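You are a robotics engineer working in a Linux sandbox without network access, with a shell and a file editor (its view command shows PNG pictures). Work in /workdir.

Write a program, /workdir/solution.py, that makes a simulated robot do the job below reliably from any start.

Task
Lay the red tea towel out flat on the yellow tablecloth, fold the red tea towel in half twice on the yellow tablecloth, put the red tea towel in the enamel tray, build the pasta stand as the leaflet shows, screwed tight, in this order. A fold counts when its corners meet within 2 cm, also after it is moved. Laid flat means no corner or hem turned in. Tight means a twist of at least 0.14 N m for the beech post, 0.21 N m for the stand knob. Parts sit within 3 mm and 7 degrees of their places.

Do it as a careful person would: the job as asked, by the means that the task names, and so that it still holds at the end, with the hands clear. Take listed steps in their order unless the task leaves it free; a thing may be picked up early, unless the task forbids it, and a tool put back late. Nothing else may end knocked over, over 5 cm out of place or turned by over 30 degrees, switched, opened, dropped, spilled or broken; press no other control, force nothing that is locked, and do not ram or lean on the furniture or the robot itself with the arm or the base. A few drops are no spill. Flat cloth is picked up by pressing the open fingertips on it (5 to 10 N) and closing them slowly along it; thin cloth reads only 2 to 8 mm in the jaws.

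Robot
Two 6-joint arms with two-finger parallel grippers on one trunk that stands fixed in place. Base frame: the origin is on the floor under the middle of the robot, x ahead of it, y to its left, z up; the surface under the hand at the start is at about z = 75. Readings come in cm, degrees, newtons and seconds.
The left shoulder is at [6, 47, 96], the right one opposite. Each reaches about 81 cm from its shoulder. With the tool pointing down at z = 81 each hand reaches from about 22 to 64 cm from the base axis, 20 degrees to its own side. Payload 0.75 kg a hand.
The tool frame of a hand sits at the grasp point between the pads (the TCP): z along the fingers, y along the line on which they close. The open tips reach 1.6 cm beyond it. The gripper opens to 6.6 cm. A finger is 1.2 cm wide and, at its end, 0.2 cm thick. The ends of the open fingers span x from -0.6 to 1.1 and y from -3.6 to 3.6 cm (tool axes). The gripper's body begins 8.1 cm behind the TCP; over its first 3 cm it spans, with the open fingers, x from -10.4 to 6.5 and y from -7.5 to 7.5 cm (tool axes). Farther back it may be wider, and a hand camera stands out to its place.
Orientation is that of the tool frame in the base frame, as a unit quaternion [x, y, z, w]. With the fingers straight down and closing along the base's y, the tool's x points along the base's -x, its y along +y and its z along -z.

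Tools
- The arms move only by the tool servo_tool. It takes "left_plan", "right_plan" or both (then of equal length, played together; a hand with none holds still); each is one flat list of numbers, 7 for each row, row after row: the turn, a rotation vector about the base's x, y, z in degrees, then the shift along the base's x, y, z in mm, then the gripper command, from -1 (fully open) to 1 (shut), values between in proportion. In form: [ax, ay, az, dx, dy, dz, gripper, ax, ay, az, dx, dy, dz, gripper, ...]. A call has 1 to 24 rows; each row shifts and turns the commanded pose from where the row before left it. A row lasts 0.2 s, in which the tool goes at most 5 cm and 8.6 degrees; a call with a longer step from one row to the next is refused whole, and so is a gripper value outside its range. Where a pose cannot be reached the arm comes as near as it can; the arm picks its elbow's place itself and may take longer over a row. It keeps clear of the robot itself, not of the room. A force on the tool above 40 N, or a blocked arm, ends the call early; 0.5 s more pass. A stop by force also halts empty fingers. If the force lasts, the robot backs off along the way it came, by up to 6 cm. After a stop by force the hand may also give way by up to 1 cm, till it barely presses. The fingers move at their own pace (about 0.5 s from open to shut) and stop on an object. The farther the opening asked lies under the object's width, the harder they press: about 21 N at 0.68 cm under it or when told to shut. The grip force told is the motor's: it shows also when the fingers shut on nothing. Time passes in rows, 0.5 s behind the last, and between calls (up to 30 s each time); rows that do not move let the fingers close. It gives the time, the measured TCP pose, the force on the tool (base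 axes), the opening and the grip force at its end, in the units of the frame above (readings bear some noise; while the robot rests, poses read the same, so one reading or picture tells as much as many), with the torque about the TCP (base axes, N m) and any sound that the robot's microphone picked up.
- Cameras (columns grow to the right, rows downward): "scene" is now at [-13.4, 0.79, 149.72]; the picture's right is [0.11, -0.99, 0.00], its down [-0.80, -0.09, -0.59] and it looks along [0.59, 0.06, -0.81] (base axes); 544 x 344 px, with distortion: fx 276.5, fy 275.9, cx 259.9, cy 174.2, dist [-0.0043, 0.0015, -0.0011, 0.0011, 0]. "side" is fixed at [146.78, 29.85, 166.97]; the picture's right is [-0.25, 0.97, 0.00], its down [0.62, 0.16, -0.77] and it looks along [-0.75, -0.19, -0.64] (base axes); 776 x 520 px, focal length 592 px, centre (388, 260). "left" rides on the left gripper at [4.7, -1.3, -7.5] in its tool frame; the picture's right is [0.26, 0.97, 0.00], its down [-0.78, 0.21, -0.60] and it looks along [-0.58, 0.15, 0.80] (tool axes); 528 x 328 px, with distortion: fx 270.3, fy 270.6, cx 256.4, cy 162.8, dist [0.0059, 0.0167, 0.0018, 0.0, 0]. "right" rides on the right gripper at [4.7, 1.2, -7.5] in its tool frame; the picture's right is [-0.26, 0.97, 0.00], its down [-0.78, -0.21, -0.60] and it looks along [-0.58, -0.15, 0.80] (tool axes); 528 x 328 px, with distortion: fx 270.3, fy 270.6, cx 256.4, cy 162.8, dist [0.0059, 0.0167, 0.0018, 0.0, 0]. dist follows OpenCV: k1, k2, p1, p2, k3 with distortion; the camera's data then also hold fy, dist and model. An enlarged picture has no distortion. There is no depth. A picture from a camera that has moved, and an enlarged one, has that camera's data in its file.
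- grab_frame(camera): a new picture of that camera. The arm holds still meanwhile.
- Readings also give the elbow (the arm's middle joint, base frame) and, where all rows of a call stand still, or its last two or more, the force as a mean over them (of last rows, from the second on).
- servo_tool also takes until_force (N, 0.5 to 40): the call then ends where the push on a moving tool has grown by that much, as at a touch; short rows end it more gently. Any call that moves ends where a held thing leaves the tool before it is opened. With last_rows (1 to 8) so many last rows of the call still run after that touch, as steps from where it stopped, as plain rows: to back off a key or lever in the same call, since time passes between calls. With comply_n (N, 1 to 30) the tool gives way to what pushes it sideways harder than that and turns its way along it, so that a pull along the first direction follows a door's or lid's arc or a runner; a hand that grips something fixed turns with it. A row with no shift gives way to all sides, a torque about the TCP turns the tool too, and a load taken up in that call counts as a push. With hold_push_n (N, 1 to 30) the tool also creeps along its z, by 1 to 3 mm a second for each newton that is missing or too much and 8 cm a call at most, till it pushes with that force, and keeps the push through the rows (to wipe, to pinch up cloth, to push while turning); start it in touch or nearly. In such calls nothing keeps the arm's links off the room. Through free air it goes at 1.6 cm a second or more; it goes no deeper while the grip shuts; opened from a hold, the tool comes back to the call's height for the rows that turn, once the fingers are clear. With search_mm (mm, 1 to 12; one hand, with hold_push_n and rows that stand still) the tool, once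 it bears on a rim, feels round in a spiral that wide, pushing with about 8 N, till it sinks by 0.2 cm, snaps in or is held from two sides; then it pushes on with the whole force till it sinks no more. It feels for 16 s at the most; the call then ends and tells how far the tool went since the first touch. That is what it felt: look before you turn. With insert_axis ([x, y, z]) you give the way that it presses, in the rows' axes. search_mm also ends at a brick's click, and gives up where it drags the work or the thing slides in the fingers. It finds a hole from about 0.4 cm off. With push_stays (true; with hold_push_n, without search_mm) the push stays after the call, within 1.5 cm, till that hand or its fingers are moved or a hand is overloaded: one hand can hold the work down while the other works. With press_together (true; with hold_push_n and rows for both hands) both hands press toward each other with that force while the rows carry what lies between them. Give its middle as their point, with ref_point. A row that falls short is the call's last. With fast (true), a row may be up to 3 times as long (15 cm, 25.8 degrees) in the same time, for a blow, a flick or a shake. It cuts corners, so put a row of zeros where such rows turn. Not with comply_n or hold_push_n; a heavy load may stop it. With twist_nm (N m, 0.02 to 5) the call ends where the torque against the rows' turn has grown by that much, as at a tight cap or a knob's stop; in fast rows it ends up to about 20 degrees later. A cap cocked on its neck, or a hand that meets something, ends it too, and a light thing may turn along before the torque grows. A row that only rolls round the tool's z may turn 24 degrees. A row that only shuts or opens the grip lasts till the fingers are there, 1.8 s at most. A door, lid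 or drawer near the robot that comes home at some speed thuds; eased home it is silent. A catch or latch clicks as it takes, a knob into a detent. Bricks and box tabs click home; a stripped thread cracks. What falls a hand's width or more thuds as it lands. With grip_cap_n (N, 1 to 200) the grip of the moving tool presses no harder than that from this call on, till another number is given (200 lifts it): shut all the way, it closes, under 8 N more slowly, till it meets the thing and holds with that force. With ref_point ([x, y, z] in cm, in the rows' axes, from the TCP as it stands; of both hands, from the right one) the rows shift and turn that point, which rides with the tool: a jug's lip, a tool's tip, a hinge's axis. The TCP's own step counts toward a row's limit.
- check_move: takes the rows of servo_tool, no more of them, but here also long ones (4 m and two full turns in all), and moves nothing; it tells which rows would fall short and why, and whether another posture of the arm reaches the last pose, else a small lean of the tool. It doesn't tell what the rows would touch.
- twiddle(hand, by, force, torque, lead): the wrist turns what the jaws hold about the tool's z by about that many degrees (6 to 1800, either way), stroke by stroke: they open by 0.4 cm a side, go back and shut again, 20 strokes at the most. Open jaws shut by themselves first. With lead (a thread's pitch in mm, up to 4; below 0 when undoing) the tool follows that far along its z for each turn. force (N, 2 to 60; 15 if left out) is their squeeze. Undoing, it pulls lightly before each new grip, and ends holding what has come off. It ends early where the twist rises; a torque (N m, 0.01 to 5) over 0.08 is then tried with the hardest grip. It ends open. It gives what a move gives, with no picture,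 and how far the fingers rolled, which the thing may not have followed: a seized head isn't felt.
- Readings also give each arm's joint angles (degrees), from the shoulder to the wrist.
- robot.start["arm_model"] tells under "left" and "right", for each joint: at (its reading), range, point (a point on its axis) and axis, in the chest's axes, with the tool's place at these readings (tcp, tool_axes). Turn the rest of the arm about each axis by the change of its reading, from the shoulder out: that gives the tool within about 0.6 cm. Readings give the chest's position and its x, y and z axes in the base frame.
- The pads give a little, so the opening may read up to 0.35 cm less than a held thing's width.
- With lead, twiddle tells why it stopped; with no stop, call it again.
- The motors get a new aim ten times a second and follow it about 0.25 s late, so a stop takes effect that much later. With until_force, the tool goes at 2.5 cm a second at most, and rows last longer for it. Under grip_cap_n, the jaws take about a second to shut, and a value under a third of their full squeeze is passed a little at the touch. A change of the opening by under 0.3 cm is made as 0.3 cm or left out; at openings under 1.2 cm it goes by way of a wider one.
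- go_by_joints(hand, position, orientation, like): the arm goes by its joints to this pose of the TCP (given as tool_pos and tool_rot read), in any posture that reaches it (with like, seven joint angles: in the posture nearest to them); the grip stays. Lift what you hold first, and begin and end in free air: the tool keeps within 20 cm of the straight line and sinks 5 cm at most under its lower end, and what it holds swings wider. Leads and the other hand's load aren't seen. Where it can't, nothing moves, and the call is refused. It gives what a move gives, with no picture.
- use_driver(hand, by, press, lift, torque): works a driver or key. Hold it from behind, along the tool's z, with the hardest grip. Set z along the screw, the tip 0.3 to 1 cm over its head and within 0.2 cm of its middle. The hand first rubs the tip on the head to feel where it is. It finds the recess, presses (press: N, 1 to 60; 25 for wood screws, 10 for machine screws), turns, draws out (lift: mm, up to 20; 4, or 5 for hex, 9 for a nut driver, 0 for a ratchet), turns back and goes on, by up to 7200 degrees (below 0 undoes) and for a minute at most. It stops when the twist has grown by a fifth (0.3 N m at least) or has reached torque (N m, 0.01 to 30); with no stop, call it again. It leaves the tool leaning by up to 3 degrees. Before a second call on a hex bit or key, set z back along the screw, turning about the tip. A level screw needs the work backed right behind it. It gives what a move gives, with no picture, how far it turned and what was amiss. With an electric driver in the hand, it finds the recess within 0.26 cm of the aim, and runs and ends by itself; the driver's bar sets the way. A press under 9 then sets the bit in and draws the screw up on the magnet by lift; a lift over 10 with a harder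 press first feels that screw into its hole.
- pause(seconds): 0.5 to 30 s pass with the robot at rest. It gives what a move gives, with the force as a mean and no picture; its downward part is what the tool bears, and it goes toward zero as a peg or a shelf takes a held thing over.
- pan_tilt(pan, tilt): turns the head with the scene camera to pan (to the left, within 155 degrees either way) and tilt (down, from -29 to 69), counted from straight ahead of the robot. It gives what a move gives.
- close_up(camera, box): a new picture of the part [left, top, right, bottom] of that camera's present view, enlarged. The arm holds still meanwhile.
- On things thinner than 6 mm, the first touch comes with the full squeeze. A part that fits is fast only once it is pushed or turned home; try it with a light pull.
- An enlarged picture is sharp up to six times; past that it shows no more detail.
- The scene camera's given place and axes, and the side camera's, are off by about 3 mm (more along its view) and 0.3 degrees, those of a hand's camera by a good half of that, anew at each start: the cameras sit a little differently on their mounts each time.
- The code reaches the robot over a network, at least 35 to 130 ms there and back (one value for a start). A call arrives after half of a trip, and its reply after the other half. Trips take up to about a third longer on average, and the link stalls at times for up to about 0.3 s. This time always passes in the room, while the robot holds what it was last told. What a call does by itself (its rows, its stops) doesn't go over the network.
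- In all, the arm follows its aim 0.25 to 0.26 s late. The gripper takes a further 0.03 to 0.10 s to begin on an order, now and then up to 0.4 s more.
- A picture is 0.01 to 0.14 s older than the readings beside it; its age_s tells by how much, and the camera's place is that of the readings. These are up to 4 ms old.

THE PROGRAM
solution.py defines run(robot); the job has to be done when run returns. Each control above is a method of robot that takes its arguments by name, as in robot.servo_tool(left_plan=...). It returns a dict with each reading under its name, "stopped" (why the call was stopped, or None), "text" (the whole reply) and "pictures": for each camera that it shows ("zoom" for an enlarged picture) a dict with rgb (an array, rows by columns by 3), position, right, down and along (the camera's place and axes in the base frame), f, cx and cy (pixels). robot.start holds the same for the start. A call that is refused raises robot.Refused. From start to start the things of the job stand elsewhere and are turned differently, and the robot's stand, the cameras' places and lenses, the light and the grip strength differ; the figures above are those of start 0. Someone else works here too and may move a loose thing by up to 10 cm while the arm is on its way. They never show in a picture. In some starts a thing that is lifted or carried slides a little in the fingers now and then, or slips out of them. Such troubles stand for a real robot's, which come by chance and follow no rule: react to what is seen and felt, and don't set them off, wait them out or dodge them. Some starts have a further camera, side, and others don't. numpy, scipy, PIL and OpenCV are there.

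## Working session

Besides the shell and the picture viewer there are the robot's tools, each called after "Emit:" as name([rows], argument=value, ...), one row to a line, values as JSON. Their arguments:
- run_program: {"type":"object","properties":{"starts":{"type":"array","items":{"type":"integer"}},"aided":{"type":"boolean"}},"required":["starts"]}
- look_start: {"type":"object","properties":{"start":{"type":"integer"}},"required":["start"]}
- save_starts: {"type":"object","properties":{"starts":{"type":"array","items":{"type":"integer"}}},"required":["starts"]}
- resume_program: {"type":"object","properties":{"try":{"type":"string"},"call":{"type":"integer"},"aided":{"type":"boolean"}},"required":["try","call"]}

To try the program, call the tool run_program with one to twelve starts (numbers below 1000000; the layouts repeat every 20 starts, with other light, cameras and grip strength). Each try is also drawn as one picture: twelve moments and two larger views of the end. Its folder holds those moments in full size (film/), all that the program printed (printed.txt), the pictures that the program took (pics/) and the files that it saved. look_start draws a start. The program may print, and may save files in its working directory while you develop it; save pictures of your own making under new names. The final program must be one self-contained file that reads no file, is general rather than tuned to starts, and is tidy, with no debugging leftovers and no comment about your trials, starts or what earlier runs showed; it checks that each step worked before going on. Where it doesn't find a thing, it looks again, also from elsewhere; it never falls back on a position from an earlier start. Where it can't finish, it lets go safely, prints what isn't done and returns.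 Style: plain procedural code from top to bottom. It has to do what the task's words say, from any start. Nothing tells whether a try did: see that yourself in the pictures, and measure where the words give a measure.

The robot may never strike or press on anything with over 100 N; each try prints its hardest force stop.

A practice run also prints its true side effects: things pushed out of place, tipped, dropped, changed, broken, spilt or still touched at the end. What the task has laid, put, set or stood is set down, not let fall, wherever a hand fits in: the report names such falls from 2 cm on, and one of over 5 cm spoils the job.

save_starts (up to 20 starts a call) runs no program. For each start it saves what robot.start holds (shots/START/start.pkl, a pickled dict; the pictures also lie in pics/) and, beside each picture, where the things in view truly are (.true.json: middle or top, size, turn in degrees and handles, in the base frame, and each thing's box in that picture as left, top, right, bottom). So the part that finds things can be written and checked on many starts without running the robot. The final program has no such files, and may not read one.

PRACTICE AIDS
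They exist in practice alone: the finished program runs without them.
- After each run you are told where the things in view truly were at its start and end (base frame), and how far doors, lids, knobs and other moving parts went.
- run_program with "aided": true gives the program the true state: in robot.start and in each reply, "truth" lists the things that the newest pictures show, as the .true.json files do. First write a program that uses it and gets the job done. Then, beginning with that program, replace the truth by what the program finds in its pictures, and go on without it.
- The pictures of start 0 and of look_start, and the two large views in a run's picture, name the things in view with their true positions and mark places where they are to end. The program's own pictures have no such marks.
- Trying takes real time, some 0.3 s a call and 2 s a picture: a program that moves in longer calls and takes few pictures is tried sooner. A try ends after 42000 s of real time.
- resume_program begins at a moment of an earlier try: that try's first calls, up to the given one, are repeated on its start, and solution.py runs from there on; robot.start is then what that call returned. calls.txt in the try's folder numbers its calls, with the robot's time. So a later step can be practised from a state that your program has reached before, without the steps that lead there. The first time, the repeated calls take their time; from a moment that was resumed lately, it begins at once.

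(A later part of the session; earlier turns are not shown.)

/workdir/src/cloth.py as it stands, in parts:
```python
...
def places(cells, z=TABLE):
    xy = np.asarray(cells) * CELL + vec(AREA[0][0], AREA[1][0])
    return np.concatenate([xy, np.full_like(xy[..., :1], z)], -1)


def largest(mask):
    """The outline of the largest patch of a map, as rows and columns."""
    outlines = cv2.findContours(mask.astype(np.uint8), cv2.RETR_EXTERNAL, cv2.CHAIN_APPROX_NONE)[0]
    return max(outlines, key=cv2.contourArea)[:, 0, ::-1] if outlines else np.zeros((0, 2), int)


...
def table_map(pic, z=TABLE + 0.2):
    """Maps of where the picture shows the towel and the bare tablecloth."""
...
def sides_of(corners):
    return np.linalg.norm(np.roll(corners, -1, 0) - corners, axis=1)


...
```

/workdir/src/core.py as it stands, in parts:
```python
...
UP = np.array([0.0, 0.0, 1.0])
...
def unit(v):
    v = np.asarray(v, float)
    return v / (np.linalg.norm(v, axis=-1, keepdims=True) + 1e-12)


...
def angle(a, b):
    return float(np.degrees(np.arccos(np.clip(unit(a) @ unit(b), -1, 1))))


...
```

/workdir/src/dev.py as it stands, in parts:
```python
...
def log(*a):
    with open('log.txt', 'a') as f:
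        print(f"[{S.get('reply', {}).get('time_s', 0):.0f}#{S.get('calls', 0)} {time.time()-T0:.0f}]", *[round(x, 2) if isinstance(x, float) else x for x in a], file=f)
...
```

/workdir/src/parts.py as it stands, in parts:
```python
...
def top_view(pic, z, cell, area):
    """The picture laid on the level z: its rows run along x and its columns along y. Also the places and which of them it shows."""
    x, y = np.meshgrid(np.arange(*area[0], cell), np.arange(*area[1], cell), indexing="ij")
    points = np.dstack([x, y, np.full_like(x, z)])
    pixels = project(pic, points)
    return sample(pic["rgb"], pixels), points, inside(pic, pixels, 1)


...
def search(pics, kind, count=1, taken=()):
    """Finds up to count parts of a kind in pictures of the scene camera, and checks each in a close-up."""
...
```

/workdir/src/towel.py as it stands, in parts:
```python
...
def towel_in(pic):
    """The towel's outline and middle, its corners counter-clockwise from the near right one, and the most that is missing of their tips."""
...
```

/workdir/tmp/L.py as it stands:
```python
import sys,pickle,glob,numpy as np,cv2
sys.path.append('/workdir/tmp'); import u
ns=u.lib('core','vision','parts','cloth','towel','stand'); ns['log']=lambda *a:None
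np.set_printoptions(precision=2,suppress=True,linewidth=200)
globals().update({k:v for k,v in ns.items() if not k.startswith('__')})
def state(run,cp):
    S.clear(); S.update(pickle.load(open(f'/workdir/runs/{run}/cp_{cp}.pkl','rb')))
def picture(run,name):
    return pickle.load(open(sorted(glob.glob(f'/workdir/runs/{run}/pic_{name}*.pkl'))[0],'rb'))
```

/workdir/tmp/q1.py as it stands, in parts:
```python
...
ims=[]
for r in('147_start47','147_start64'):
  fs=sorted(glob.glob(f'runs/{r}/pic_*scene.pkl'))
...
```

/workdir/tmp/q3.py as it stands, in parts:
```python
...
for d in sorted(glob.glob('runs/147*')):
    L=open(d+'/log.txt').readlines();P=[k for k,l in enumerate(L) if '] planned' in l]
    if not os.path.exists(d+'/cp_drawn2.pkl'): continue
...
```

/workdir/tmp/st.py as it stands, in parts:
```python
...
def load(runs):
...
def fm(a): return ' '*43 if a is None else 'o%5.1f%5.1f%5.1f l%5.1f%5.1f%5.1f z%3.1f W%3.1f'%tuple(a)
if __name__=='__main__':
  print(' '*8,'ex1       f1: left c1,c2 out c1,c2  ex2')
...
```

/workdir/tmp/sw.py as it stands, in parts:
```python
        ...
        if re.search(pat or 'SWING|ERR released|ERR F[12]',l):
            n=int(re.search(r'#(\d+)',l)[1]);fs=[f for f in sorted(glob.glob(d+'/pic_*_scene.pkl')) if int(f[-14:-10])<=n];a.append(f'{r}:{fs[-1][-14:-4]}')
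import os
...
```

View /workdir/tmp/m.png

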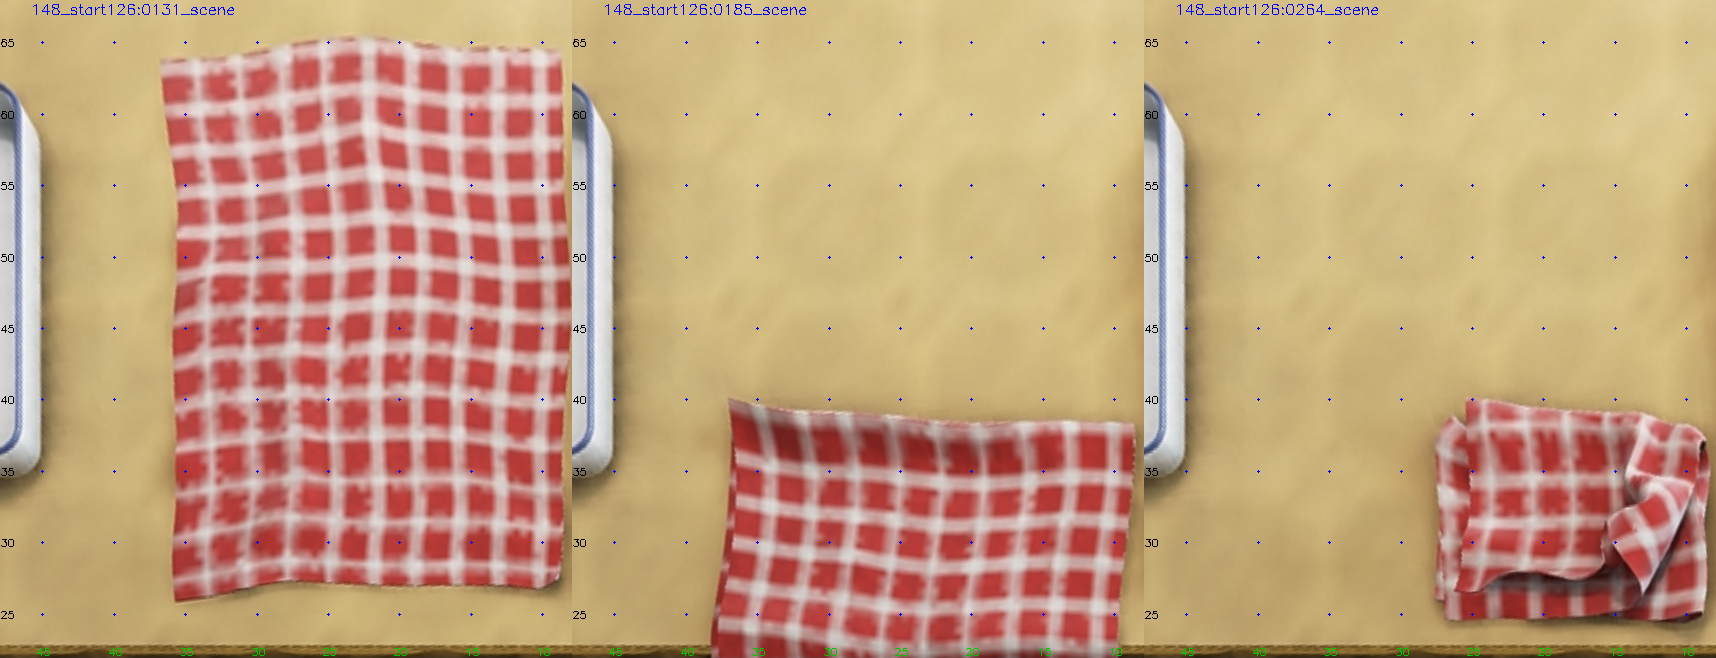

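```bash
cd /workdir && python3 - <<'E'
import glob,re,subprocess
a=[]
for d in sorted(glob.glob('runs/14[678]_start*')):
    L=open(d+'/log.txt').read()
    m=re.search(r'#(\d+) \d+\] checkpoint fold2',L)
    if not m: continue
    w=re.search(r'ERR now W([\d.]+)',L[m.end():])
    n=int(m[1]);fs=[f for f in sorted(glob.glob(d+'/pic_*_scene.pkl')) if int(f[-14:-10])>n]
    if d[5:] in ('147_start22','147_start25','147_start43','147_start47','147_start84'): continue
    a.append(f'{d[5:]}/:{fs[0][-14:-4]}')
print(len(a))
import sys; sys.path.append('tmp')
from L import *
ims=[]
for x in a:
    r,n=x.split('/:'); p=picture(r,n[:4]); o=places(largest(table_map(p)['towel'])); c=(o.min(0)+o.max(0))/2
    im=np.ascontiguousarray(top_view(p,75.3,0.075,((c[0]-11,c[0]+11),(c[1]-13,c[1]+13)))[0][::-1,::-1,::-1][:290,:344]).astype(np.uint8); cv2.putText(im,r,(5,14),0,.5,(255,0,0)); ims.append(im)
while len(ims)%5: ims.append(ims[0]*0)
cv2.imwrite('tmp/m.png',np.vstack([np.hstack(ims[i:i+5]) for i in range(0,len(ims),5)]))
E
```

```text
19
```

View /workdir/tmp/m.png

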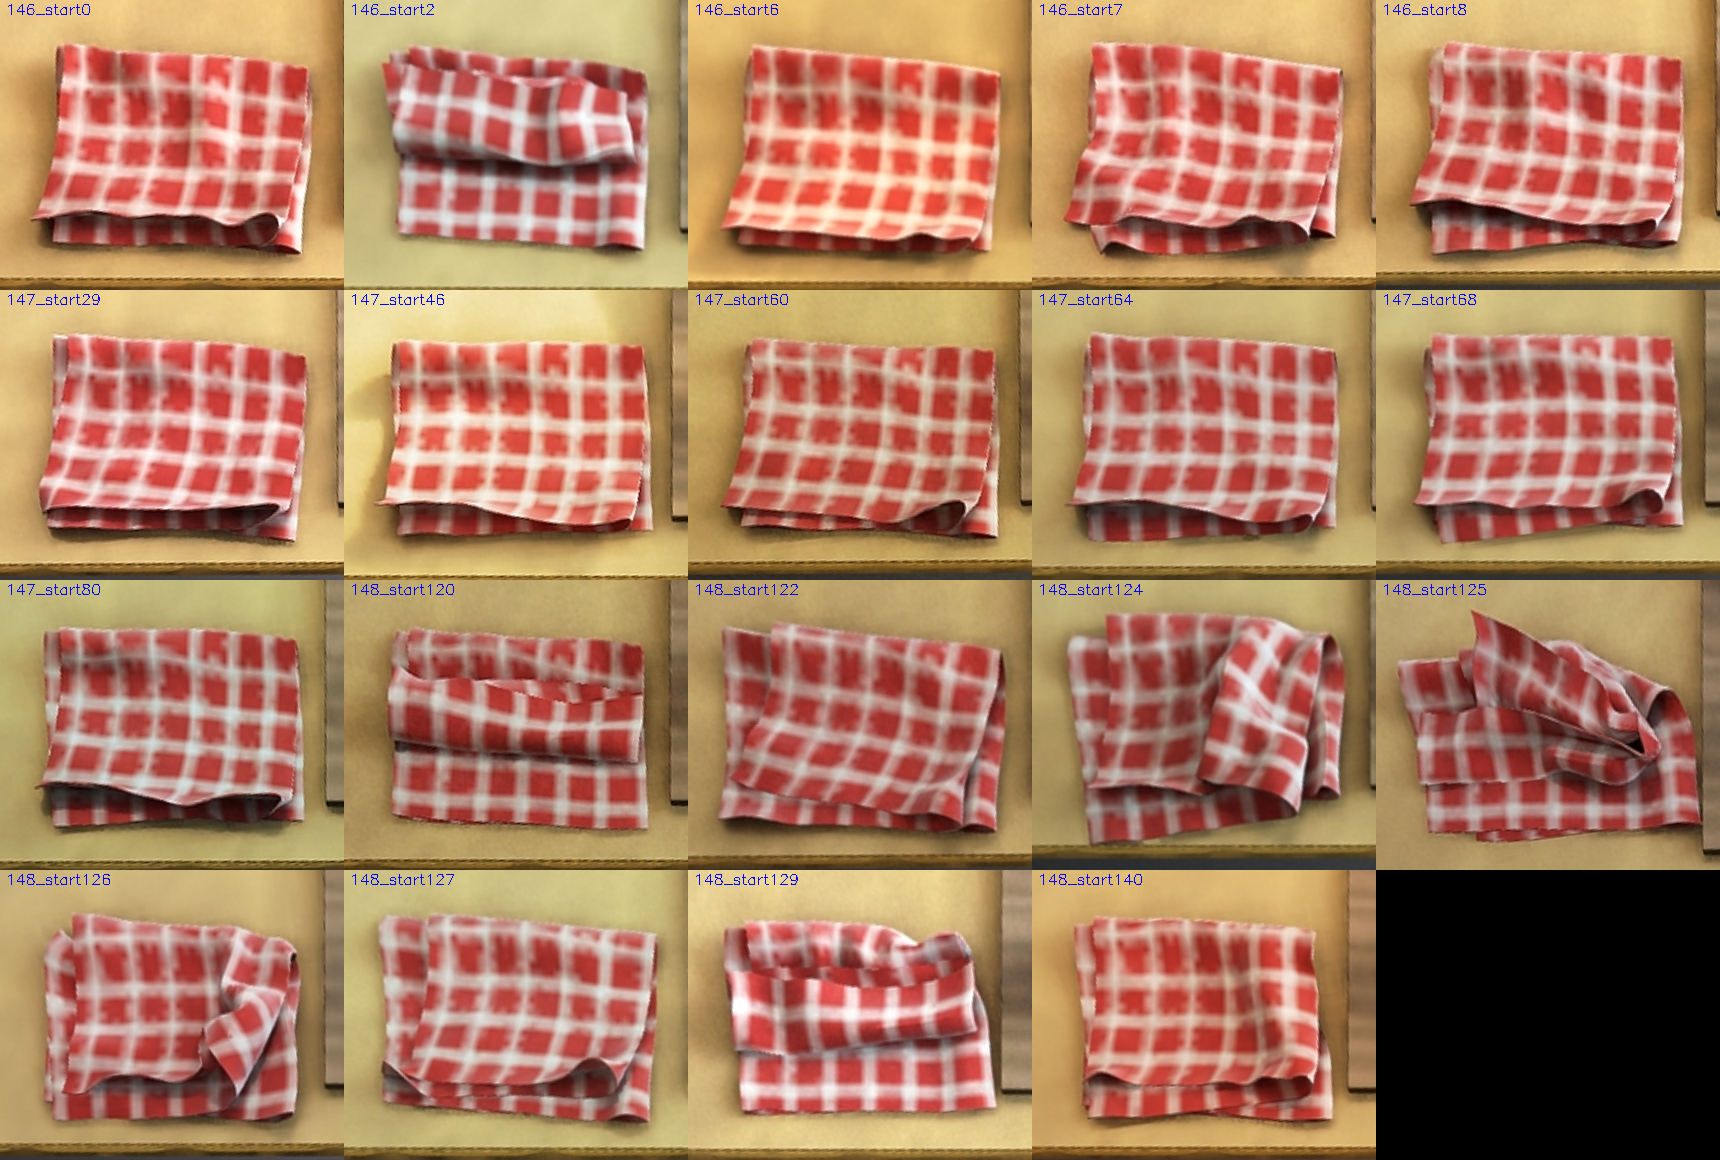

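```bash
cd /workdir && cat > tmp/ph.py <<'E'
import sys,re; sys.path.append('/workdir/tmp')
from L import *
def C(l): return np.array(l.split('] seen ')[1].split('open')[0].replace('|','').split(),float).reshape(4,3)
def seen_after(d,cp,before=False):
    L=open(d+'/log.txt').read().split('\n'); i=next((i for i,l in enumerate(L) if l.endswith('checkpoint '+cp)),None)
    if i is None: return None
    l=next((l for l in (L[i::-1] if before else L[i:]) if '] seen ' in l),None)
    if l is None: return None
    n=int(re.search(r'#(\d+)',l)[1]); f=[f for f in sorted(glob.glob(d+'/pic_*_scene.pkl')) if int(f[-14:-10])<=n][-1]
    return pickle.load(open(f,'rb')),C(l)
ns['tw']=lambda *a:None
def stripes(m,point,way,period,size=1.5):
    xy=places(np.argwhere(m['towel']))-point; w=np.exp(-(xy[:,:2]**2).sum(1)/(2*size**2)); red=m['tints'][0][m['towel']]
    red=red-np.average(red,weights=w)
    return np.average(red*np.exp(2j*np.pi*(xy@way)/period),weights=w)/np.sqrt(np.average(red**2,weights=w))
if __name__=='__main__':
  for d in sorted(glob.glob('/workdir/runs/14[678]_start*')):
    r=seen_after(d,'flat',True)
    if not r: continue
    t=towel_in(r[0]); m=table_map(r[0]); c=t['corners']; out=[]
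    ps=np.arange(2.7,3.4,0.01)
    for way in (unit(c[1]-c[0]+c[2]-c[3]),unit(c[3]-c[0]+c[2]-c[1])):
        out.append(ps[np.argmax([abs(stripes(m,c.mean(0),way,p,7)) for p in ps])])
    for k in range(4):
        a,b=unit(c[k^1]-c[k]),unit(c[3-k]-c[k])
        for way in (a,b):
            z=stripes(m,c[k]+3.5*(a+b),way,3.05); out.append((3.5+np.angle(z)/2/np.pi*3.05)%3.05)
    print(d[-12:],np.array(out),sides_of(c).round(1))
E
python3 tmp/ph.py
```

```text
s/146_start0 [3.   2.95 2.75 2.95 1.85 3.01 1.53 0.86 2.87 0.11] [37.6 28.  36.9 26.9]
s/146_start2 [2.97 2.94 2.44 2.61 1.68 2.83 1.39 1.16 2.59 0.82] [36.7 28.  36.4 26.9]
s/146_start5 [2.98 2.95 2.53 2.82 2.16 1.44 1.5  1.09 2.91 0.62] [37.5 29.8 37.  26.8]
s/146_start6 [2.98 2.93 2.24 0.18 1.63 3.05 1.19 0.83 2.84 0.52] [36.7 27.9 36.7 27.1]
s/146_start7 [2.98 2.95 2.36 2.86 2.12 2.98 1.46 1.16 0.   0.71] [37.2 27.6 37.  27.2]
s/146_start8 [2.99 2.95 2.67 0.05 1.83 3.   1.41 1.07 2.84 0.85] [37.5 28.1 36.6 27.6]
/147_start22 [2.99 2.93 2.75 2.8  1.57 2.97 1.   1.12 2.8  0.54] [36.9 28.  36.2 26.8]
/147_start25 [2.95 2.94 2.61 2.75 1.64 2.9  1.29 1.09 2.61 0.66] [36.8 28.  36.1 27. ]
/147_start29 [2.95 2.96 2.46 2.79 2.05 2.94 1.24 1.1  3.03 1.06] [37.  27.9 36.4 27.3]
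/147_start43 [2.97 2.93 2.89 2.59 1.74 2.91 1.37 1.18 0.11 0.29] [37.2 28.  36.7 26.1]
/147_start46 [2.97 2.94 2.57 2.94 2.28 0.07 1.47 1.15 2.75 0.74] [37.6 28.3 36.7 27.1]
/147_start47 [2.99 2.92 2.59 2.9  1.85 2.84 1.58 0.89 3.02 0.62] [37.1 27.3 37.4 27.4]
/147_start60 [2.96 2.92 2.87 3.01 1.74 3.01 1.36 1.09 2.82 0.63] [37.3 27.9 36.4 27.2]
/147_start64 [2.98 2.95 2.9  2.74 1.94 2.82 1.44 1.07 2.93 0.66] [37.6 27.9 36.8 26.8]
/147_start68 [2.97 2.92 2.74 2.74 1.9  2.83 1.32 1.32 0.02 0.28] [37.4 28.1 36.8 26.2]
/147_start80 [2.97 2.95 2.98 2.8  2.06 0.16 1.42 1.09 0.23 0.15] [38.  28.4 36.9 26.5]
/147_start81 [2.94 2.93 2.62 2.59 1.91 2.69 1.27 1.23 2.91 1.23] [36.8 27.8 36.1 26.9]
/147_start84 [2.99 2.93 2.84 2.73 1.71 2.94 1.35 1.   3.   0.75] [37.4 27.9 37.1 27.1]
148_start120 [2.97 2.95 2.56 0.06 1.86 2.93 1.46 1.13 2.71 0.8 ] [37.3 28.  36.4 27.6]
148_start122 [2.98 2.95 2.52 2.91 1.65 2.81 1.47 1.09 2.38 0.73] [37.  27.9 36.2 27.5]
148_start124 [2.97 2.92 2.51 2.75 1.94 2.76 1.51 1.13 2.77 2.65] [37.5 28.  36.  26.1]
148_start125 [2.99 2.93 2.63 0.02 1.79 2.87 1.5  1.19 2.42 0.96] [37.3 28.1 36.5 27.6]
148_start126 [2.99 2.96 2.68 3.03 1.79 2.98 1.34 1.14 0.24 0.89] [37.2 28.1 37.2 27.5]
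148_start127 [2.99 2.91 2.55 2.83 1.08 0.18 1.47 0.99 0.16 0.69] [36.5 27.8 37.4 27.1]
148_start129 [2.99 2.91 2.7  3.04 1.6  2.93 1.39 0.85 3.01 0.6 ] [37.2 27.8 37.1 27. ]
148_start140 [2.93 2.91 2.75 2.9  1.91 2.95 1.47 1.09 2.96 0.42] [37.1 27.9 36.3 26.9]
148_start141 [2.95 2.93 2.58 3.02 1.73 3.01 1.18 0.94 2.78 1.11] [36.9 27.6 36.  27.8]
```

```bash
cd /workdir && cat > tmp/ph2.py <<'E'
from ph import *
ims=[]
def edge_at(outline,point,inward,half=1.0):
    e=outline-point; return (e@inward)[abs(e@np.cross(UP,inward))<half].min()
def phase(m,outline,point,inward,deep):
    p=point+edge_at(outline,point,inward)*inward
    return stripes(m,p+deep*inward,inward,3.0,1.2)*np.exp(2j*np.pi*deep/3)
for d in sorted(glob.glob('/workdir/runs/14[678]_start*')):
    r0,r=seen_after(d,'flat',True),seen_after(d,'fold2')
    if not r or np.ptp(r[1],axis=0).max()>13: continue
    t=towel_in(r0[0]); m=table_map(r0[0]); c=t['corners']; ref=[]
    for k in (2,3):
        a,b=c[k],c[(k+1)%4]; inward=np.cross(UP,unit(b-a))
        ref.append(np.mean([phase(m,t['outline'],p,inward,2.0) for p in np.linspace(a,b,10)[1:-1]]))
    t=towel_in(r[0]); m=table_map(r[0]); c=t['corners']; o=t['outline']; T=r[1]
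    v=unit(c[2]-c[1]); u=np.cross(UP,v)
    low=o[np.argmax(o@(u+0.35*v))]
    zo=stripes(m,low-2*v-4.2*u,-u,3.0,1.2)*np.exp(2j*np.pi*4.2/3)/ref[0]
    zl=stripes(m,low-2.5*v-3.5*u,-v,3.0,1.2)*np.exp(2j*np.pi*2.5/3)/ref[1]
    go=(np.angle(zo)/2/np.pi*3)%3; gl=(np.angle(zl)/2/np.pi*3+2)%3-2
    top=low-go*u-gl*v
    eye=r[0]['eye']; A=eye+(T-eye)*((75.2-eye[2])/(T[:,2]-eye[2]))[:,None]
    k=np.argmax(T[:3]@(u+0.35*v))
    print(d[-12:],(np.angle(ref)/2/np.pi*3%3).round(2),'gap %.1f %.1f'%(go,gl),'amp %.2f %.2f'%(abs(zo),abs(zl)),'app %.1f %.1f'%((A[k]-A[3])@u,(A[k]-A[3])@v),'true %.1f %.1f z%.1f'%((T[k]-T[3])@u,(T[k]-T[3])@v,T[3,2]-T[k,2]),'c%d'%k,'low err',(low-A[k])[:2],
      'E %.1f c2-c0 %.1f'%(-edge_at(o,low-3*v,u),(T[2]-T[0])@u))
    cc=(o.min(0)+o.max(0))/2; x0,y0=cc[0]-11,cc[1]-13; im=top_view(r[0],75.2,0.075,((x0,x0+22),(y0,y0+26)))[0][:290,:344].astype(np.uint8).copy()
    for p,col in [(low,(0,0,255)),(top,(0,255,0)),(A[3],(0,0,0))]: cv2.circle(im,(int((p[1]-y0)/.075),int((p[0]-x0)/.075)),3,col,-1)
    ims.append(np.ascontiguousarray(im[::-1,::-1,::-1]))
while len(ims)%6: ims.append(ims[0]*0)
cv2.imwrite('/workdir/tmp/m.png',np.vstack([np.hstack(ims[i:i+6]) for i in range(0,len(ims),6)]))
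E
cd tmp && python3 ph2.py
```

```text
s/146_start0 [0.69 2.8 ] gap 0.2 -1.5 amp 1.19 0.87 app 1.5 -1.8 true 1.0 -1.3 z1.0 c2 low err [ 0.19 -0.57] E 14.4 c2-c0 1.3
s/146_start2 [0.68 2.74] gap 2.1 -1.1 amp 1.07 1.16 app 12.8 -2.2 true 11.8 -1.5 z1.5 c1 low err [-0.45 -0.34] E 13.9 c2-c0 -10.9
s/146_start6 [0.65 2.73] gap 0.5 -1.4 amp 1.21 0.85 app 0.9 -1.3 true 0.7 -1.1 z0.5 c2 low err [-0.06 -1.08] E 15.1 c2-c0 1.9
s/146_start7 [0.75 2.82] gap 1.4 0.3 amp 0.90 0.71 app 2.2 -3.2 true 1.9 -2.8 z0.7 c2 low err [ 0.35 -0.96] E 15.3 c2-c0 2.4
s/146_start8 [0.67 2.77] gap 2.5 -1.4 amp 1.04 0.92 app 3.5 -1.9 true 3.0 -1.5 z0.9 c2 low err [-0.25 -0.63] E 15.6 c2-c0 1.6
/147_start29 [0.75 2.78] gap 0.5 -1.1 amp 1.11 0.72 app 0.9 -0.3 true 1.3 -0.6 z-0.7 c2 low err [-0.51 -0.96] E 14.3 c2-c0 1.7
/147_start46 [0.73 2.79] gap 0.4 -1.2 amp 1.18 1.09 app 2.3 -1.8 true 1.7 -1.3 z1.2 c2 low err [-0.46 -0.57] E 14.3 c2-c0 1.2
/147_start60 [0.68 2.79] gap 0.8 -1.1 amp 1.15 0.88 app 1.5 -1.6 true 1.3 -1.5 z0.2 c2 low err [-0.31 -0.85] E 13.9 c2-c0 0.3
/147_start64 [0.78 2.79] gap 0.9 -1.6 amp 1.06 0.96 app 2.6 -2.1 true 1.7 -1.3 z1.7 c2 low err [-0.65 -0.96] E 15.4 c2-c0 2.1
/147_start68 [0.72 2.77] gap 1.8 -1.5 amp 0.98 0.84 app 2.9 -2.3 true 2.2 -1.7 z1.4 c2 low err [ 0.15 -0.56] E 15.4 c2-c0 1.4
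/147_start80 [0.67 2.76] gap 1.1 -0.9 amp 1.20 0.81 app 2.9 -1.3 true 2.1 -0.7 z1.4 c2 low err [-0.3  -0.78] E 14.6 c2-c0 1.4
148_start120 [0.74 2.78] gap 2.1 -1.1 amp 0.97 1.12 app 9.6 -0.5 true 9.3 -0.3 z0.5 c1 low err [-0.45  0.26] E 13.9 c2-c0 -9.7
148_start122 [0.75 2.71] gap 2.5 0.9 amp 1.11 0.42 app 3.2 0.7 true 3.1 0.7 z0.1 c2 low err [-0.86 -0.82] E 15.0 c2-c0 0.4
148_start124 [0.61 2.78] gap 3.0 1.0 amp 1.84 0.67 app 4.2 -0.3 true 3.2 0.5 z1.9 c2 low err [-0.35 -0.46] E 17.1 c2-c0 3.3
148_start126 [0.76 2.79] gap 2.0 0.8 amp 0.86 0.37 app 2.1 0.5 true 1.8 0.7 z0.6 c2 low err [ 0.1 -0.2] E 15.4 c2-c0 1.0
148_start127 [0.76 2.86] gap 1.3 -1.7 amp 0.53 0.85 app 2.4 1.0 true 1.7 1.6 z1.2 c1 low err [-0.35 -0.94] E 14.3 c2-c0 -2.3
148_start129 [0.71 2.83] gap 2.1 -1.6 amp 0.71 0.85 app 10.1 -2.5 true 9.6 -2.1 z0.9 c0 low err [ 0.05 -0.96] E 14.6 c2-c0 -8.9
148_start140 [0.69 2.75] gap 2.1 -0.8 amp 1.04 0.78 app 2.7 -0.6 true 2.3 -0.3 z0.7 c2 low err [-0.6  -1.26] E 15.0 c2-c0 1.0
```

```bash
cd /workdir && grep -n "^def \|^[A-Z_, ]* = " src/vision.py src/parts.py src/stand.py | cut -c1-170; python3 - <<'E'
import re
s=open('/workdir/src/vision.py').read()+open('/workdir/src/parts.py').read()
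for n in ('look','park','top_view','point_head','survey','camera_pose','calibrate'):
    m=re.search(r'^def %s\(.*?(?=^\n\n)'%n,s,re.S|re.M); print(m[0] if m else n+'?')
E
```

```text
src/vision.py:5:def prepared(picture):
src/vision.py:13:def project(pic, points):
src/vision.py:26:def rays(pic, pixels):
src/vision.py:28:    K = np.array([[pic["f"], 0, pic["cx"] - 0.5], [0, pic.get("fy", pic["f"]), pic["cy"] - 0.5], [0, 0, 1]])
src/vision.py:34:def on_level(pic, pixels, z):
src/vision.py:40:def sample(image, pixels):
src/vision.py:47:def inside(pic, pixels, margin=0):
src/vision.py:53:def across(axis):
src/vision.py:59:def drum(a, b, radius, rims=(1, 1), sides=True):
src/vision.py:71:def ring(centre, axis, radius):
src/vision.py:75:def octagon(radius, low, high):
src/vision.py:84:def block(corners):
src/vision.py:90:def placed(shapes, p, R):
src/vision.py:104:def hidden(points, eye, shapes):
src/vision.py:119:def edges(pic, shapes, covers=(), spacing=5):
src/vision.py:152:def slopes(pic, blur=1.2):
src/vision.py:162:def edge_strength(pic, pixels, normals, blur=1.2):
src/vision.py:172:def best_shift(pic, pixels, normals, reach):
src/vision.py:183:def fit(pics, shapes, p, R, loose, reach, covers=(), frame=LEVEL):
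src/vision.py:234:def finger_edges(opening):
src/vision.py:244:def finger_bodies(opening):
src/vision.py:254:def box_corners(xs, ys, zs):
src/vision.py:258:def hand_bodies(hand):
src/vision.py:269:def mount_cameras(start):
src/vision.py:280:def check_mount(hand, pic):
src/vision.py:290:def aimed(camera, picture):
src/vision.py:297:    R = pic["axes"] @ mount["told"][1].T
src/vision.py:303:def mounted(pic):
src/vision.py:311:def other(hand):
src/vision.py:315:def whole_view(camera):
src/vision.py:323:def look(camera, points=None, margin=1.0):
src/vision.py:339:def point_head(pan, tilt):
src/vision.py:344:def viewpoint(hand, target, yaw, lean, distance, slant=22):
src/vision.py:346:    R = tool(yaw, lean)
src/vision.py:352:def park(*hands, height=TABLE + 20):
src/parts.py:5:def stack(*pieces):
src/parts.py:10:FACE = 2.95  # from the middle of the hub to its faces
src/parts.py:12:SHAPES = dict(
src/parts.py:19:LYING = ("post", "rod")
src/parts.py:20:BEYOND = dict(post=stack((-4, -0.3, 1.1, (0, 0)), (20.3, 24, 1.1, (0, 0))),  # where the sides of a long part must have ended
src/parts.py:22:SPOTS = dict(  # points on each part whose colour tells it from other things
src/parts.py:26:CLEAR = dict(foot=0.62, hub=0.55, washer=0.72, knob=0.68, post=0.66, rod=0.72)  # the share of its outline that a part has to show
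src/parts.py:27:USUAL = dict(foot=0.9, hub=0.9, washer=1.7, knob=0.9, post=2.7, rod=2.1)  # height of the origin over the table as the kit is laid out
src/parts.py:30:def lying(yaw):
src/parts.py:35:def extent(kind, p, R):
src/parts.py:40:def top_view(pic, z, cell, area):
src/parts.py:48:def seen_area(pic, z):
src/parts.py:53:def candidates(pic, kind, count):
src/parts.py:87:def overlap(kind, a, b):
src/parts.py:94:def colour(pic, kind, p, R):
src/parts.py:101:def right_colour(pic, kind, p, R):
src/parts.py:113:def refine(pics, kind, p, R, reach=0.5, sink=0.0, covers=()):
src/parts.py:119:def search(pics, kind, count=1, taken=()):
src/parts.py:136:def shapes_of(name):
src/parts.py:141:def known_shapes(but=None):
src/parts.py:145:def kind_of(name):
src/parts.py:151:def sight(pic, reach):
src/parts.py:164:def solve_errors(hand):
src/parts.py:184:def calibrate(hand, views):
src/parts.py:203:HEAD = 8, 50  # pan and tilt from which the scene camera sees the whole work area
src/parts.py:206:def table_views():
src/parts.py:211:def survey():
src/parts.py:221:VIEWS = dict(right=((3, 0, 0, 0, 25), (3, 2, 95, 0, 25), (3, 10, 50, 30, 30), (0, -6, -35, 10, 22), (5, -2, 130, 0, 23), (5, 0, -60, -10, 27), (0, 10, 75
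src/stand.py:5:WIDTH = dict(foot=0.8, post=2.2, hub=2 * FACE, washer=2.6, knob=3.0, rod=1.0)  # between the fingers
src/stand.py:6:BOARD = 0.9  # the height of the board on which the kit is laid out
src/stand.py:9:def find(name):
src/stand.py:28:def spot(hand, name):
src/stand.py:51:def take(hand, name, grasp, opening, within=0.1, height=11):
src/stand.py:74:def holds(hand):
src/stand.py:80:def held_pose(hand):
src/stand.py:85:def holding_at(hand, p, R):
src/stand.py:90:def release(hand, by=1.6):
src/stand.py:97:def set_down(hand, p, R):
src/stand.py:112:def lay_down(p, R, length):
src/stand.py:122:def outward(hand, p):
src/stand.py:126:def leaning(hand, point, R, toward, spare=2.0, grip_point=ORIGIN):
src/stand.py:135:def fit_held(hand, pics, loose, swings=(0,)):
src/stand.py:152:def see_held(hand, cameras, loose, swings):
src/stand.py:158:def line_up(hand, p, axis, within=0.06):
src/stand.py:166:def roll(hand, by, step=23.5, **options):
src/stand.py:175:def wind_to(hand, joint):
src/stand.py:182:ENTRY = dict(post=3.4, hub=24.35, washer=25.9, knob=25.9)  # the height over the table at which a part meets what it goes on
src/stand.py:183:SEAT = dict(post=2.2, hub=22.2, washer=24.4, knob=24.8)  # and the height at which it ends
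src/stand.py:184:TIGHT = dict(post=0.14, knob=0.21)  # N m
src/stand.py:185:THREAD = 0.55  # how much higher a threaded part stands before it is turned
src/stand.py:186:HOLES = SEAT["hub"] + 1.1
src/stand.py:187:ROD, SOCKET, DROOP = 7.25, 1.63, 1.7  # half the length of a rod, how deep it goes into the hub, and how far it then hangs
src/stand.py:188:SLANT = 43  # how far the fingers lean that hold a rod
src/stand.py:191:def foot():
src/stand.py:195:def stand_yaw():
src/stand.py:199:def place_stand(p, yaw):
src/stand.py:203:def fit_stand(pic, height, covers=(), turns=(0,), reach=0.8):
src/stand.py:216:def need_stand(seen):
src/stand.py:224:def spot_stand(height):
src/stand.py:235:def gauge(hand, cameras, point, margin, loose):
src/stand.py:249:def socket(hole):
src/stand.py:255:def hanging(hole):
src/stand.py:260:def note_rods():
src/stand.py:267:def see_rods():
src/stand.py:293:def building_site():
src/stand.py:302:def move_foot(site):
src/stand.py:318:def fetch_post():
src/stand.py:352:def pass_on(name, height, opening):
src/stand.py:362:    R = rot(wrap(outward("right", place) - outward("right", pose("right")[0])) * UP) @ pose("right")[1]
src/stand.py:367:def fetch(name):
src/stand.py:385:def put_on(name):
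src/stand.py:420:def seated(name):
src/stand.py:431:def mount(name):
src/stand.py:446:def regrip(name, height, joint):
src/stand.py:452:        R = turn_onto(pose("left")[1][:, 2], -UP) @ pose("left")[1]
src/stand.py:462:def screw(name, height, push):
src/stand.py:482:def present(hole):
src/stand.py:507:def rod_tip(mouth, inward):
src/stand.py:514:def aim_rod(tip, axis, **options):
src/stand.py:516:    R = turn_onto(held_pose("right")[1][:, 2], axis) @ pose("right")[1]
src/stand.py:520:def feed_rod(mouth, inward):
src/stand.py:535:def rod_grasp(p, R, lean=SLANT, back=3.5):
src/stand.py:541:def take_rod(name):
src/stand.py:554:def fetch_rod(hole):
src/stand.py:572:def push_rod_home(hole, out):
src/stand.py:575:    R = tool(bearing(inward), SLANT)
src/stand.py:583:def insert_rod(hole):
src/stand.py:608:def build_stand():
src/stand.py:629:def insert_rods():
def look(camera, points=None, margin=1.0):
    """A new picture; with points, enlarged to show them and margin cm round them."""
    if points is not None:
        view, points = whole_view(camera), np.atleast_2d(points)
        pixels = project(view, points)
        room = margin * view["f"] / norm(points.mean(0) - view["eye"])
        low, high = np.maximum(pixels.min(0) - room, 0), np.minimum(pixels.max(0) + room, view["size"])
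        share = max(((high - low) / view["size"]).max(), 1 / 6)
        if share < 0.85:
            size = share * view["size"]
            corner = np.clip((low + high - size) / 2, 0, view["size"] - size)
            box = [int(v) for v in np.r_[corner, corner + size].round()]
            return aimed(camera, call("close_up", camera=camera, box=box)["pictures"]["zoom"])
    return aimed(camera, call("grab_frame", camera=camera)["pictures"][camera])

def park(*hands, height=TABLE + 20):
    """Takes hands up and out of the scene camera's way."""
    sides = {hand: np.sign(shoulder(hand)[1]) for hand in hands or HANDS}
    travel({hand: (shoulder(hand) + vec(25, 8 * side, 9), tool(15 * side)) for hand, side in sides.items()}, height)

def top_view(pic, z, cell, area):
    """The picture laid on the level z: its rows run along x and its columns along y. Also the places and which of them it shows."""
    x, y = np.meshgrid(np.arange(*area[0], cell), np.arange(*area[1], cell), indexing="ij")
    points = np.dstack([x, y, np.full_like(x, z)])
    pixels = project(pic, points)
    return sample(pic["rgb"], pixels), points, inside(pic, pixels, 1)

def point_head(pan, tilt):
    call("pan_tilt", pan=pan, tilt=tilt)
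    S["lens"]["scene"] = prepared(call("grab_frame", camera="scene")["pictures"]["scene"])

def survey():
    """Finds all parts of the stand."""
    park()
    point_head(*HEAD)
    views, S["parts"] = table_views(), {}
    for kind in SHAPES:
        for k, found in enumerate(search(views, kind, 8 if kind == "rod" else 1)):
            S["parts"][f"rod {k}" if kind == "rod" else kind] = found

camera_pose?
def calibrate(hand, views):
    """Looks at the known parts from several postures and works out the arm's errors."""
    centre = np.mean([p for p, _ in S["parts"].values()], 0)
    for dx, dy, yaw, lean, distance in views:
        p, R = viewpoint(hand, centre + vec(dx, dy, 0), yaw, lean, distance)
        p = drawn_in(hand, p, R, 2.5)
        if posture(hand, p, R) is not None:
            travel({hand: (p, R)}, step=4.0)
            pic = look(hand)
            check_mount(hand, pic)
            sure = sum(bool(old["sight"]) for old in S["sights"][hand]) > 1
            sight(mounted(pic), 1.2 if sure else 2.5)
            S["sights"][hand].append(pic)
            solve_errors(hand)
    for pic in S["sights"][hand]:
        sight(mounted(pic), 0.6)
    return solve_errors(hand)
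```

View /workdir/shots/18/pics/000_side.png

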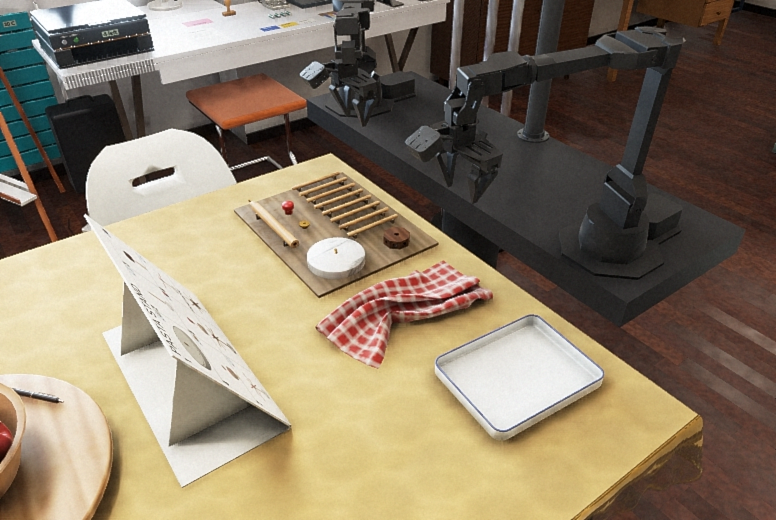

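```bash
cd /workdir && for d in runs/147_start{22,25,29,46,60,64,68,80} runs/148_start*; do echo "$d" | cut -c6-; grep -h "SWING" $d/log.txt | sed 's/.*SWING//; s/edge/e/; s/excess/X/; s/along/a/' | tr -s ' ' | awk '{printf "  %s\n",$0}'; done | head -90
```

```text
147_start22
   [13.4 13.85] e [0.35 0.66] X [-0.59 -0.4 ] a [5.07 4.73]
   [8.25 8.25] e [-0.4 -0.33] X [0.17 6.32] a [6.01 5.97]
   [ 8.29 12. ] e [0.04 0.01] X [0.01 3.87] a [5.66 2.08]
   [ 8.36 12. ] e [ 0.01 -0.01] X [0.01 3.57] a [5.55 1.9 ]
147_start25
   [13.4 13.85] e [0.31 0.71] X [-1.33 -1.62] a [5.32 4.34]
   [11.95 12.55] e [-0.08 -0.02] X [-2.07 -0.04] a [7.31 6.63]
   [10. 12.32] e [-0.02 -0.02] X [-0.94 0.39] a [8.99 6.46]
   [8.25 8.25] e [ 0.04 -0.06] X [-0.38 3.64] a [5.72 5.82]
   [ 7.79 12. ] e [-0.06 -0.01] X [-0.13 1.43] a [6.08 2.03]
   [ 7.76 12. ] e [ 0.02 -0.02] X [-0.62 1.54] a [6.22 2.03]
147_start29
   [13.4 13.85] e [0.18 0.29] X [-0.06 0.17] a [5.47 4.74]
   [8.25 8.25] e [0.1 0.11] X [ 0.69 -0.3 ] a [5.63 5.67]
147_start46
   [13.4 13.85] e [0.37 0.72] X [-0.87 0.18] a [5.18 4.52]
   [12.68 14.78] e [-0.01 -0. ] X [-0.25 0.58] a [6.41 3.93]
   [12.26 16.05] e [0.05 0.01] X [-0.85 -0.1 ] a [6.73 2.88]
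   [8.25 8.25] e [-0.04 0.14] X [0.33 0.61] a [5.78 5.7 ]
   [8.79 9.34] e [-0.19 0.01] X [0.24 0.49] a [5.49 4.54]
   [ 8.93 10.3 ] e [-0.21 0.06] X [-0.03 0.08] a [5.22 3.7 ]
147_start60
   [13.4 13.85] e [-0.01 0.6 ] X [ 0. -0.08] a [5.66 4.55]
   [8.25 8.25] e [0.14 0.09] X [0.5 1.04] a [5.52 5.49]
   [ 9.33 10.28] e [ 0.12 -0.05] X [0.45 0.35] a [4.49 3.8 ]
147_start64
   [13.4 13.85] e [0.35 0.37] X [0. 0.2] a [5.38 4.74]
   [8.25 8.25] e [-0.09 0.14] X [0.93 0.77] a [5.83 5.37]
   [9.75 9.94] e [ 0.28 -0.03] X [-0.37 -0.29] a [3.96 4.25]
147_start68
   [13.4 13.85] e [0.54 0.33] X [0.23 0.61] a [5.03 4.75]
   [14.36 15.29] e [-0.56 0.14] X [-0.58 -0.13] a [5.12 3.53]
   [8.25 8.25] e [-0.43 0.17] X [0.25 0.84] a [6.19 5.51]
   [8.24 9.91] e [-0.23 -0.05] X [0.4 0.29] a [6.03 4.2 ]
147_start80
   [13.4 13.85] e [0.36 0.42] X [0.28 0.16] a [5.24 4.75]
   [8.25 8.25] e [0.1 0.26] X [0.96 0.8 ] a [5.58 5.38]
   [10.05 9.98] e [ 0.37 -0.05] X [0.22 0.17] a [3.54 4.07]
148_start120
   [13.78 14.68] e [-0.09 0.45] X [-0.26 0.35] a [5.31 3.72]
   [7.8 7.8] e [-1.66 -0.38] X [-0.17 0.44] a [7.86 6.54]
148_start121
148_start122
   [13.78 14.68] e [-0.59 0.19] X [-0.57 -0.06] a [5.79 3.96]
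   [7.2 7.2] e [-0.22 -0.61] X [1.18 1.59] a [7.03 7.43]
   [8.97 9.28] e [ 0. -0.11] X [0.03 0.59] a [4.9 4.75]
   [ 9.15 10.25] e [-0.03 -0.2 ] X [-0.03 -0.07] a [4.95 3.95]
148_start123
148_start124
   [13.78 14.68] e [0.29 0.74] X [-0.57 -0.33] a [4.86 3.53]
   [7.8 7.8] e [ 0.11 -0.12] X [-0.41 1.38] a [5.87 6.2 ]
   [ 7.59 10.14] e [-0.26 0.02] X [-0.29 0.56] a [6.58 3.78]
   [ 7.04 11.17] e [0.09 0. ] X [-0.6 0.2] a [6.67 3.07]
148_start125
   [13.4 15.05] e [0.31 0.46] X [-0.94 -0.66] a [5.27 3.46]
   [12.5 14.68] e [ 0.08 -0.07] X [0.24 0.92] a [6.42 4.23]
   [12.99 16.34] e [ 0.39 -0.14] X [-1.35 -0.46] a [5.61 2.8 ]
   [7.8 7.8] e [-0.08 -0.21] X [0.34 0.68] a [6.34 6.32]
   [8.24 8.85] e [-0. -0.] X [-0.76 0.68] a [5.75 5.17]
   [7.26 9.98] e [ 0.02 -0.04] X [-2.06 3.74] a [6.69 4.11]
148_start126
   [13.78 14.68] e [-0.08 0.43] X [-0.96 0.15] a [5.23 3.98]
   [12.52 15.28] e [-0.18 0.43] X [-0.23 0.25] a [6.76 3.14]
   [7.2 7.2] e [-1.44 -0.07] X [1.43 1.44] a [8.24 6.84]
   [8.19 9.6 ] e [0. 0.] X [0. 0.] a [5.73 4.33]
148_start127
   [13.4 15.05] e [0.34 0.47] X [-1.12 -0.35] a [5.11 3.51]
   [12.44 15.03] e [0.02 0.03] X [-0.06 0.71] a [6.61 3.62]
   [12.31 16.58] e [ 0.01 -0. ] X [-1.46 -0.37] a [6.63 2.44]
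   [7.2 7.2] e [0.07 0.04] X [0.58 0.7 ] a [6.67 6.85]
   [8.32 8.34] e [0.16 0.01] X [-0.09 0.21] a [5.58 5.62]
148_start128
148_start129
   [13.4 15.05] e [0.29 0.67] X [0.18 0.16] a [5.29 3.18]
   [7.8 7.8] e [-1.14 0.21] X [-0.96 -0.73] a [7.19 5.86]
   [5.56 7.2 ] e [0.9 0.14] X [-0.03 0.25] a [7.72 6.82]
148_start140
   [13.78 14.68] e [0.07 0.71] X [-0.54 -1.12] a [5.22 3.34]
   [13.07 14.21] e [ 0.16 -0.33] X [0.5 1.04] a [5.73 5.24]
   [14.11 15.52] e [-0.2 0.45] X [-0.2 -0.48] a [5.21 2.81]
   [7.2 7.2] e [-0.29 -0.07] X [1.04 1.41] a [7.17 6.57]
   [8.59 9.83] e [0.13 0.01] X [0.22 0.14] a [5.2 4.23]
148_start141
   [13.4 15.05] e [0.25 0.49] X [-1.05 -0.59] a [5.2 3.53]
   [12.44 14.71] e [ 0.04 -0.06] X [0.01 0.65] a [6.54 4.3 ]
   [12.49 15.8 ] e [-0.09 0.26] X [-1.26 -0.59] a [6.54 2.69]
   [7.2 7.2] e [-0.74 -1.76] X [-1.04 2.92] a [7.62 8.45]
```

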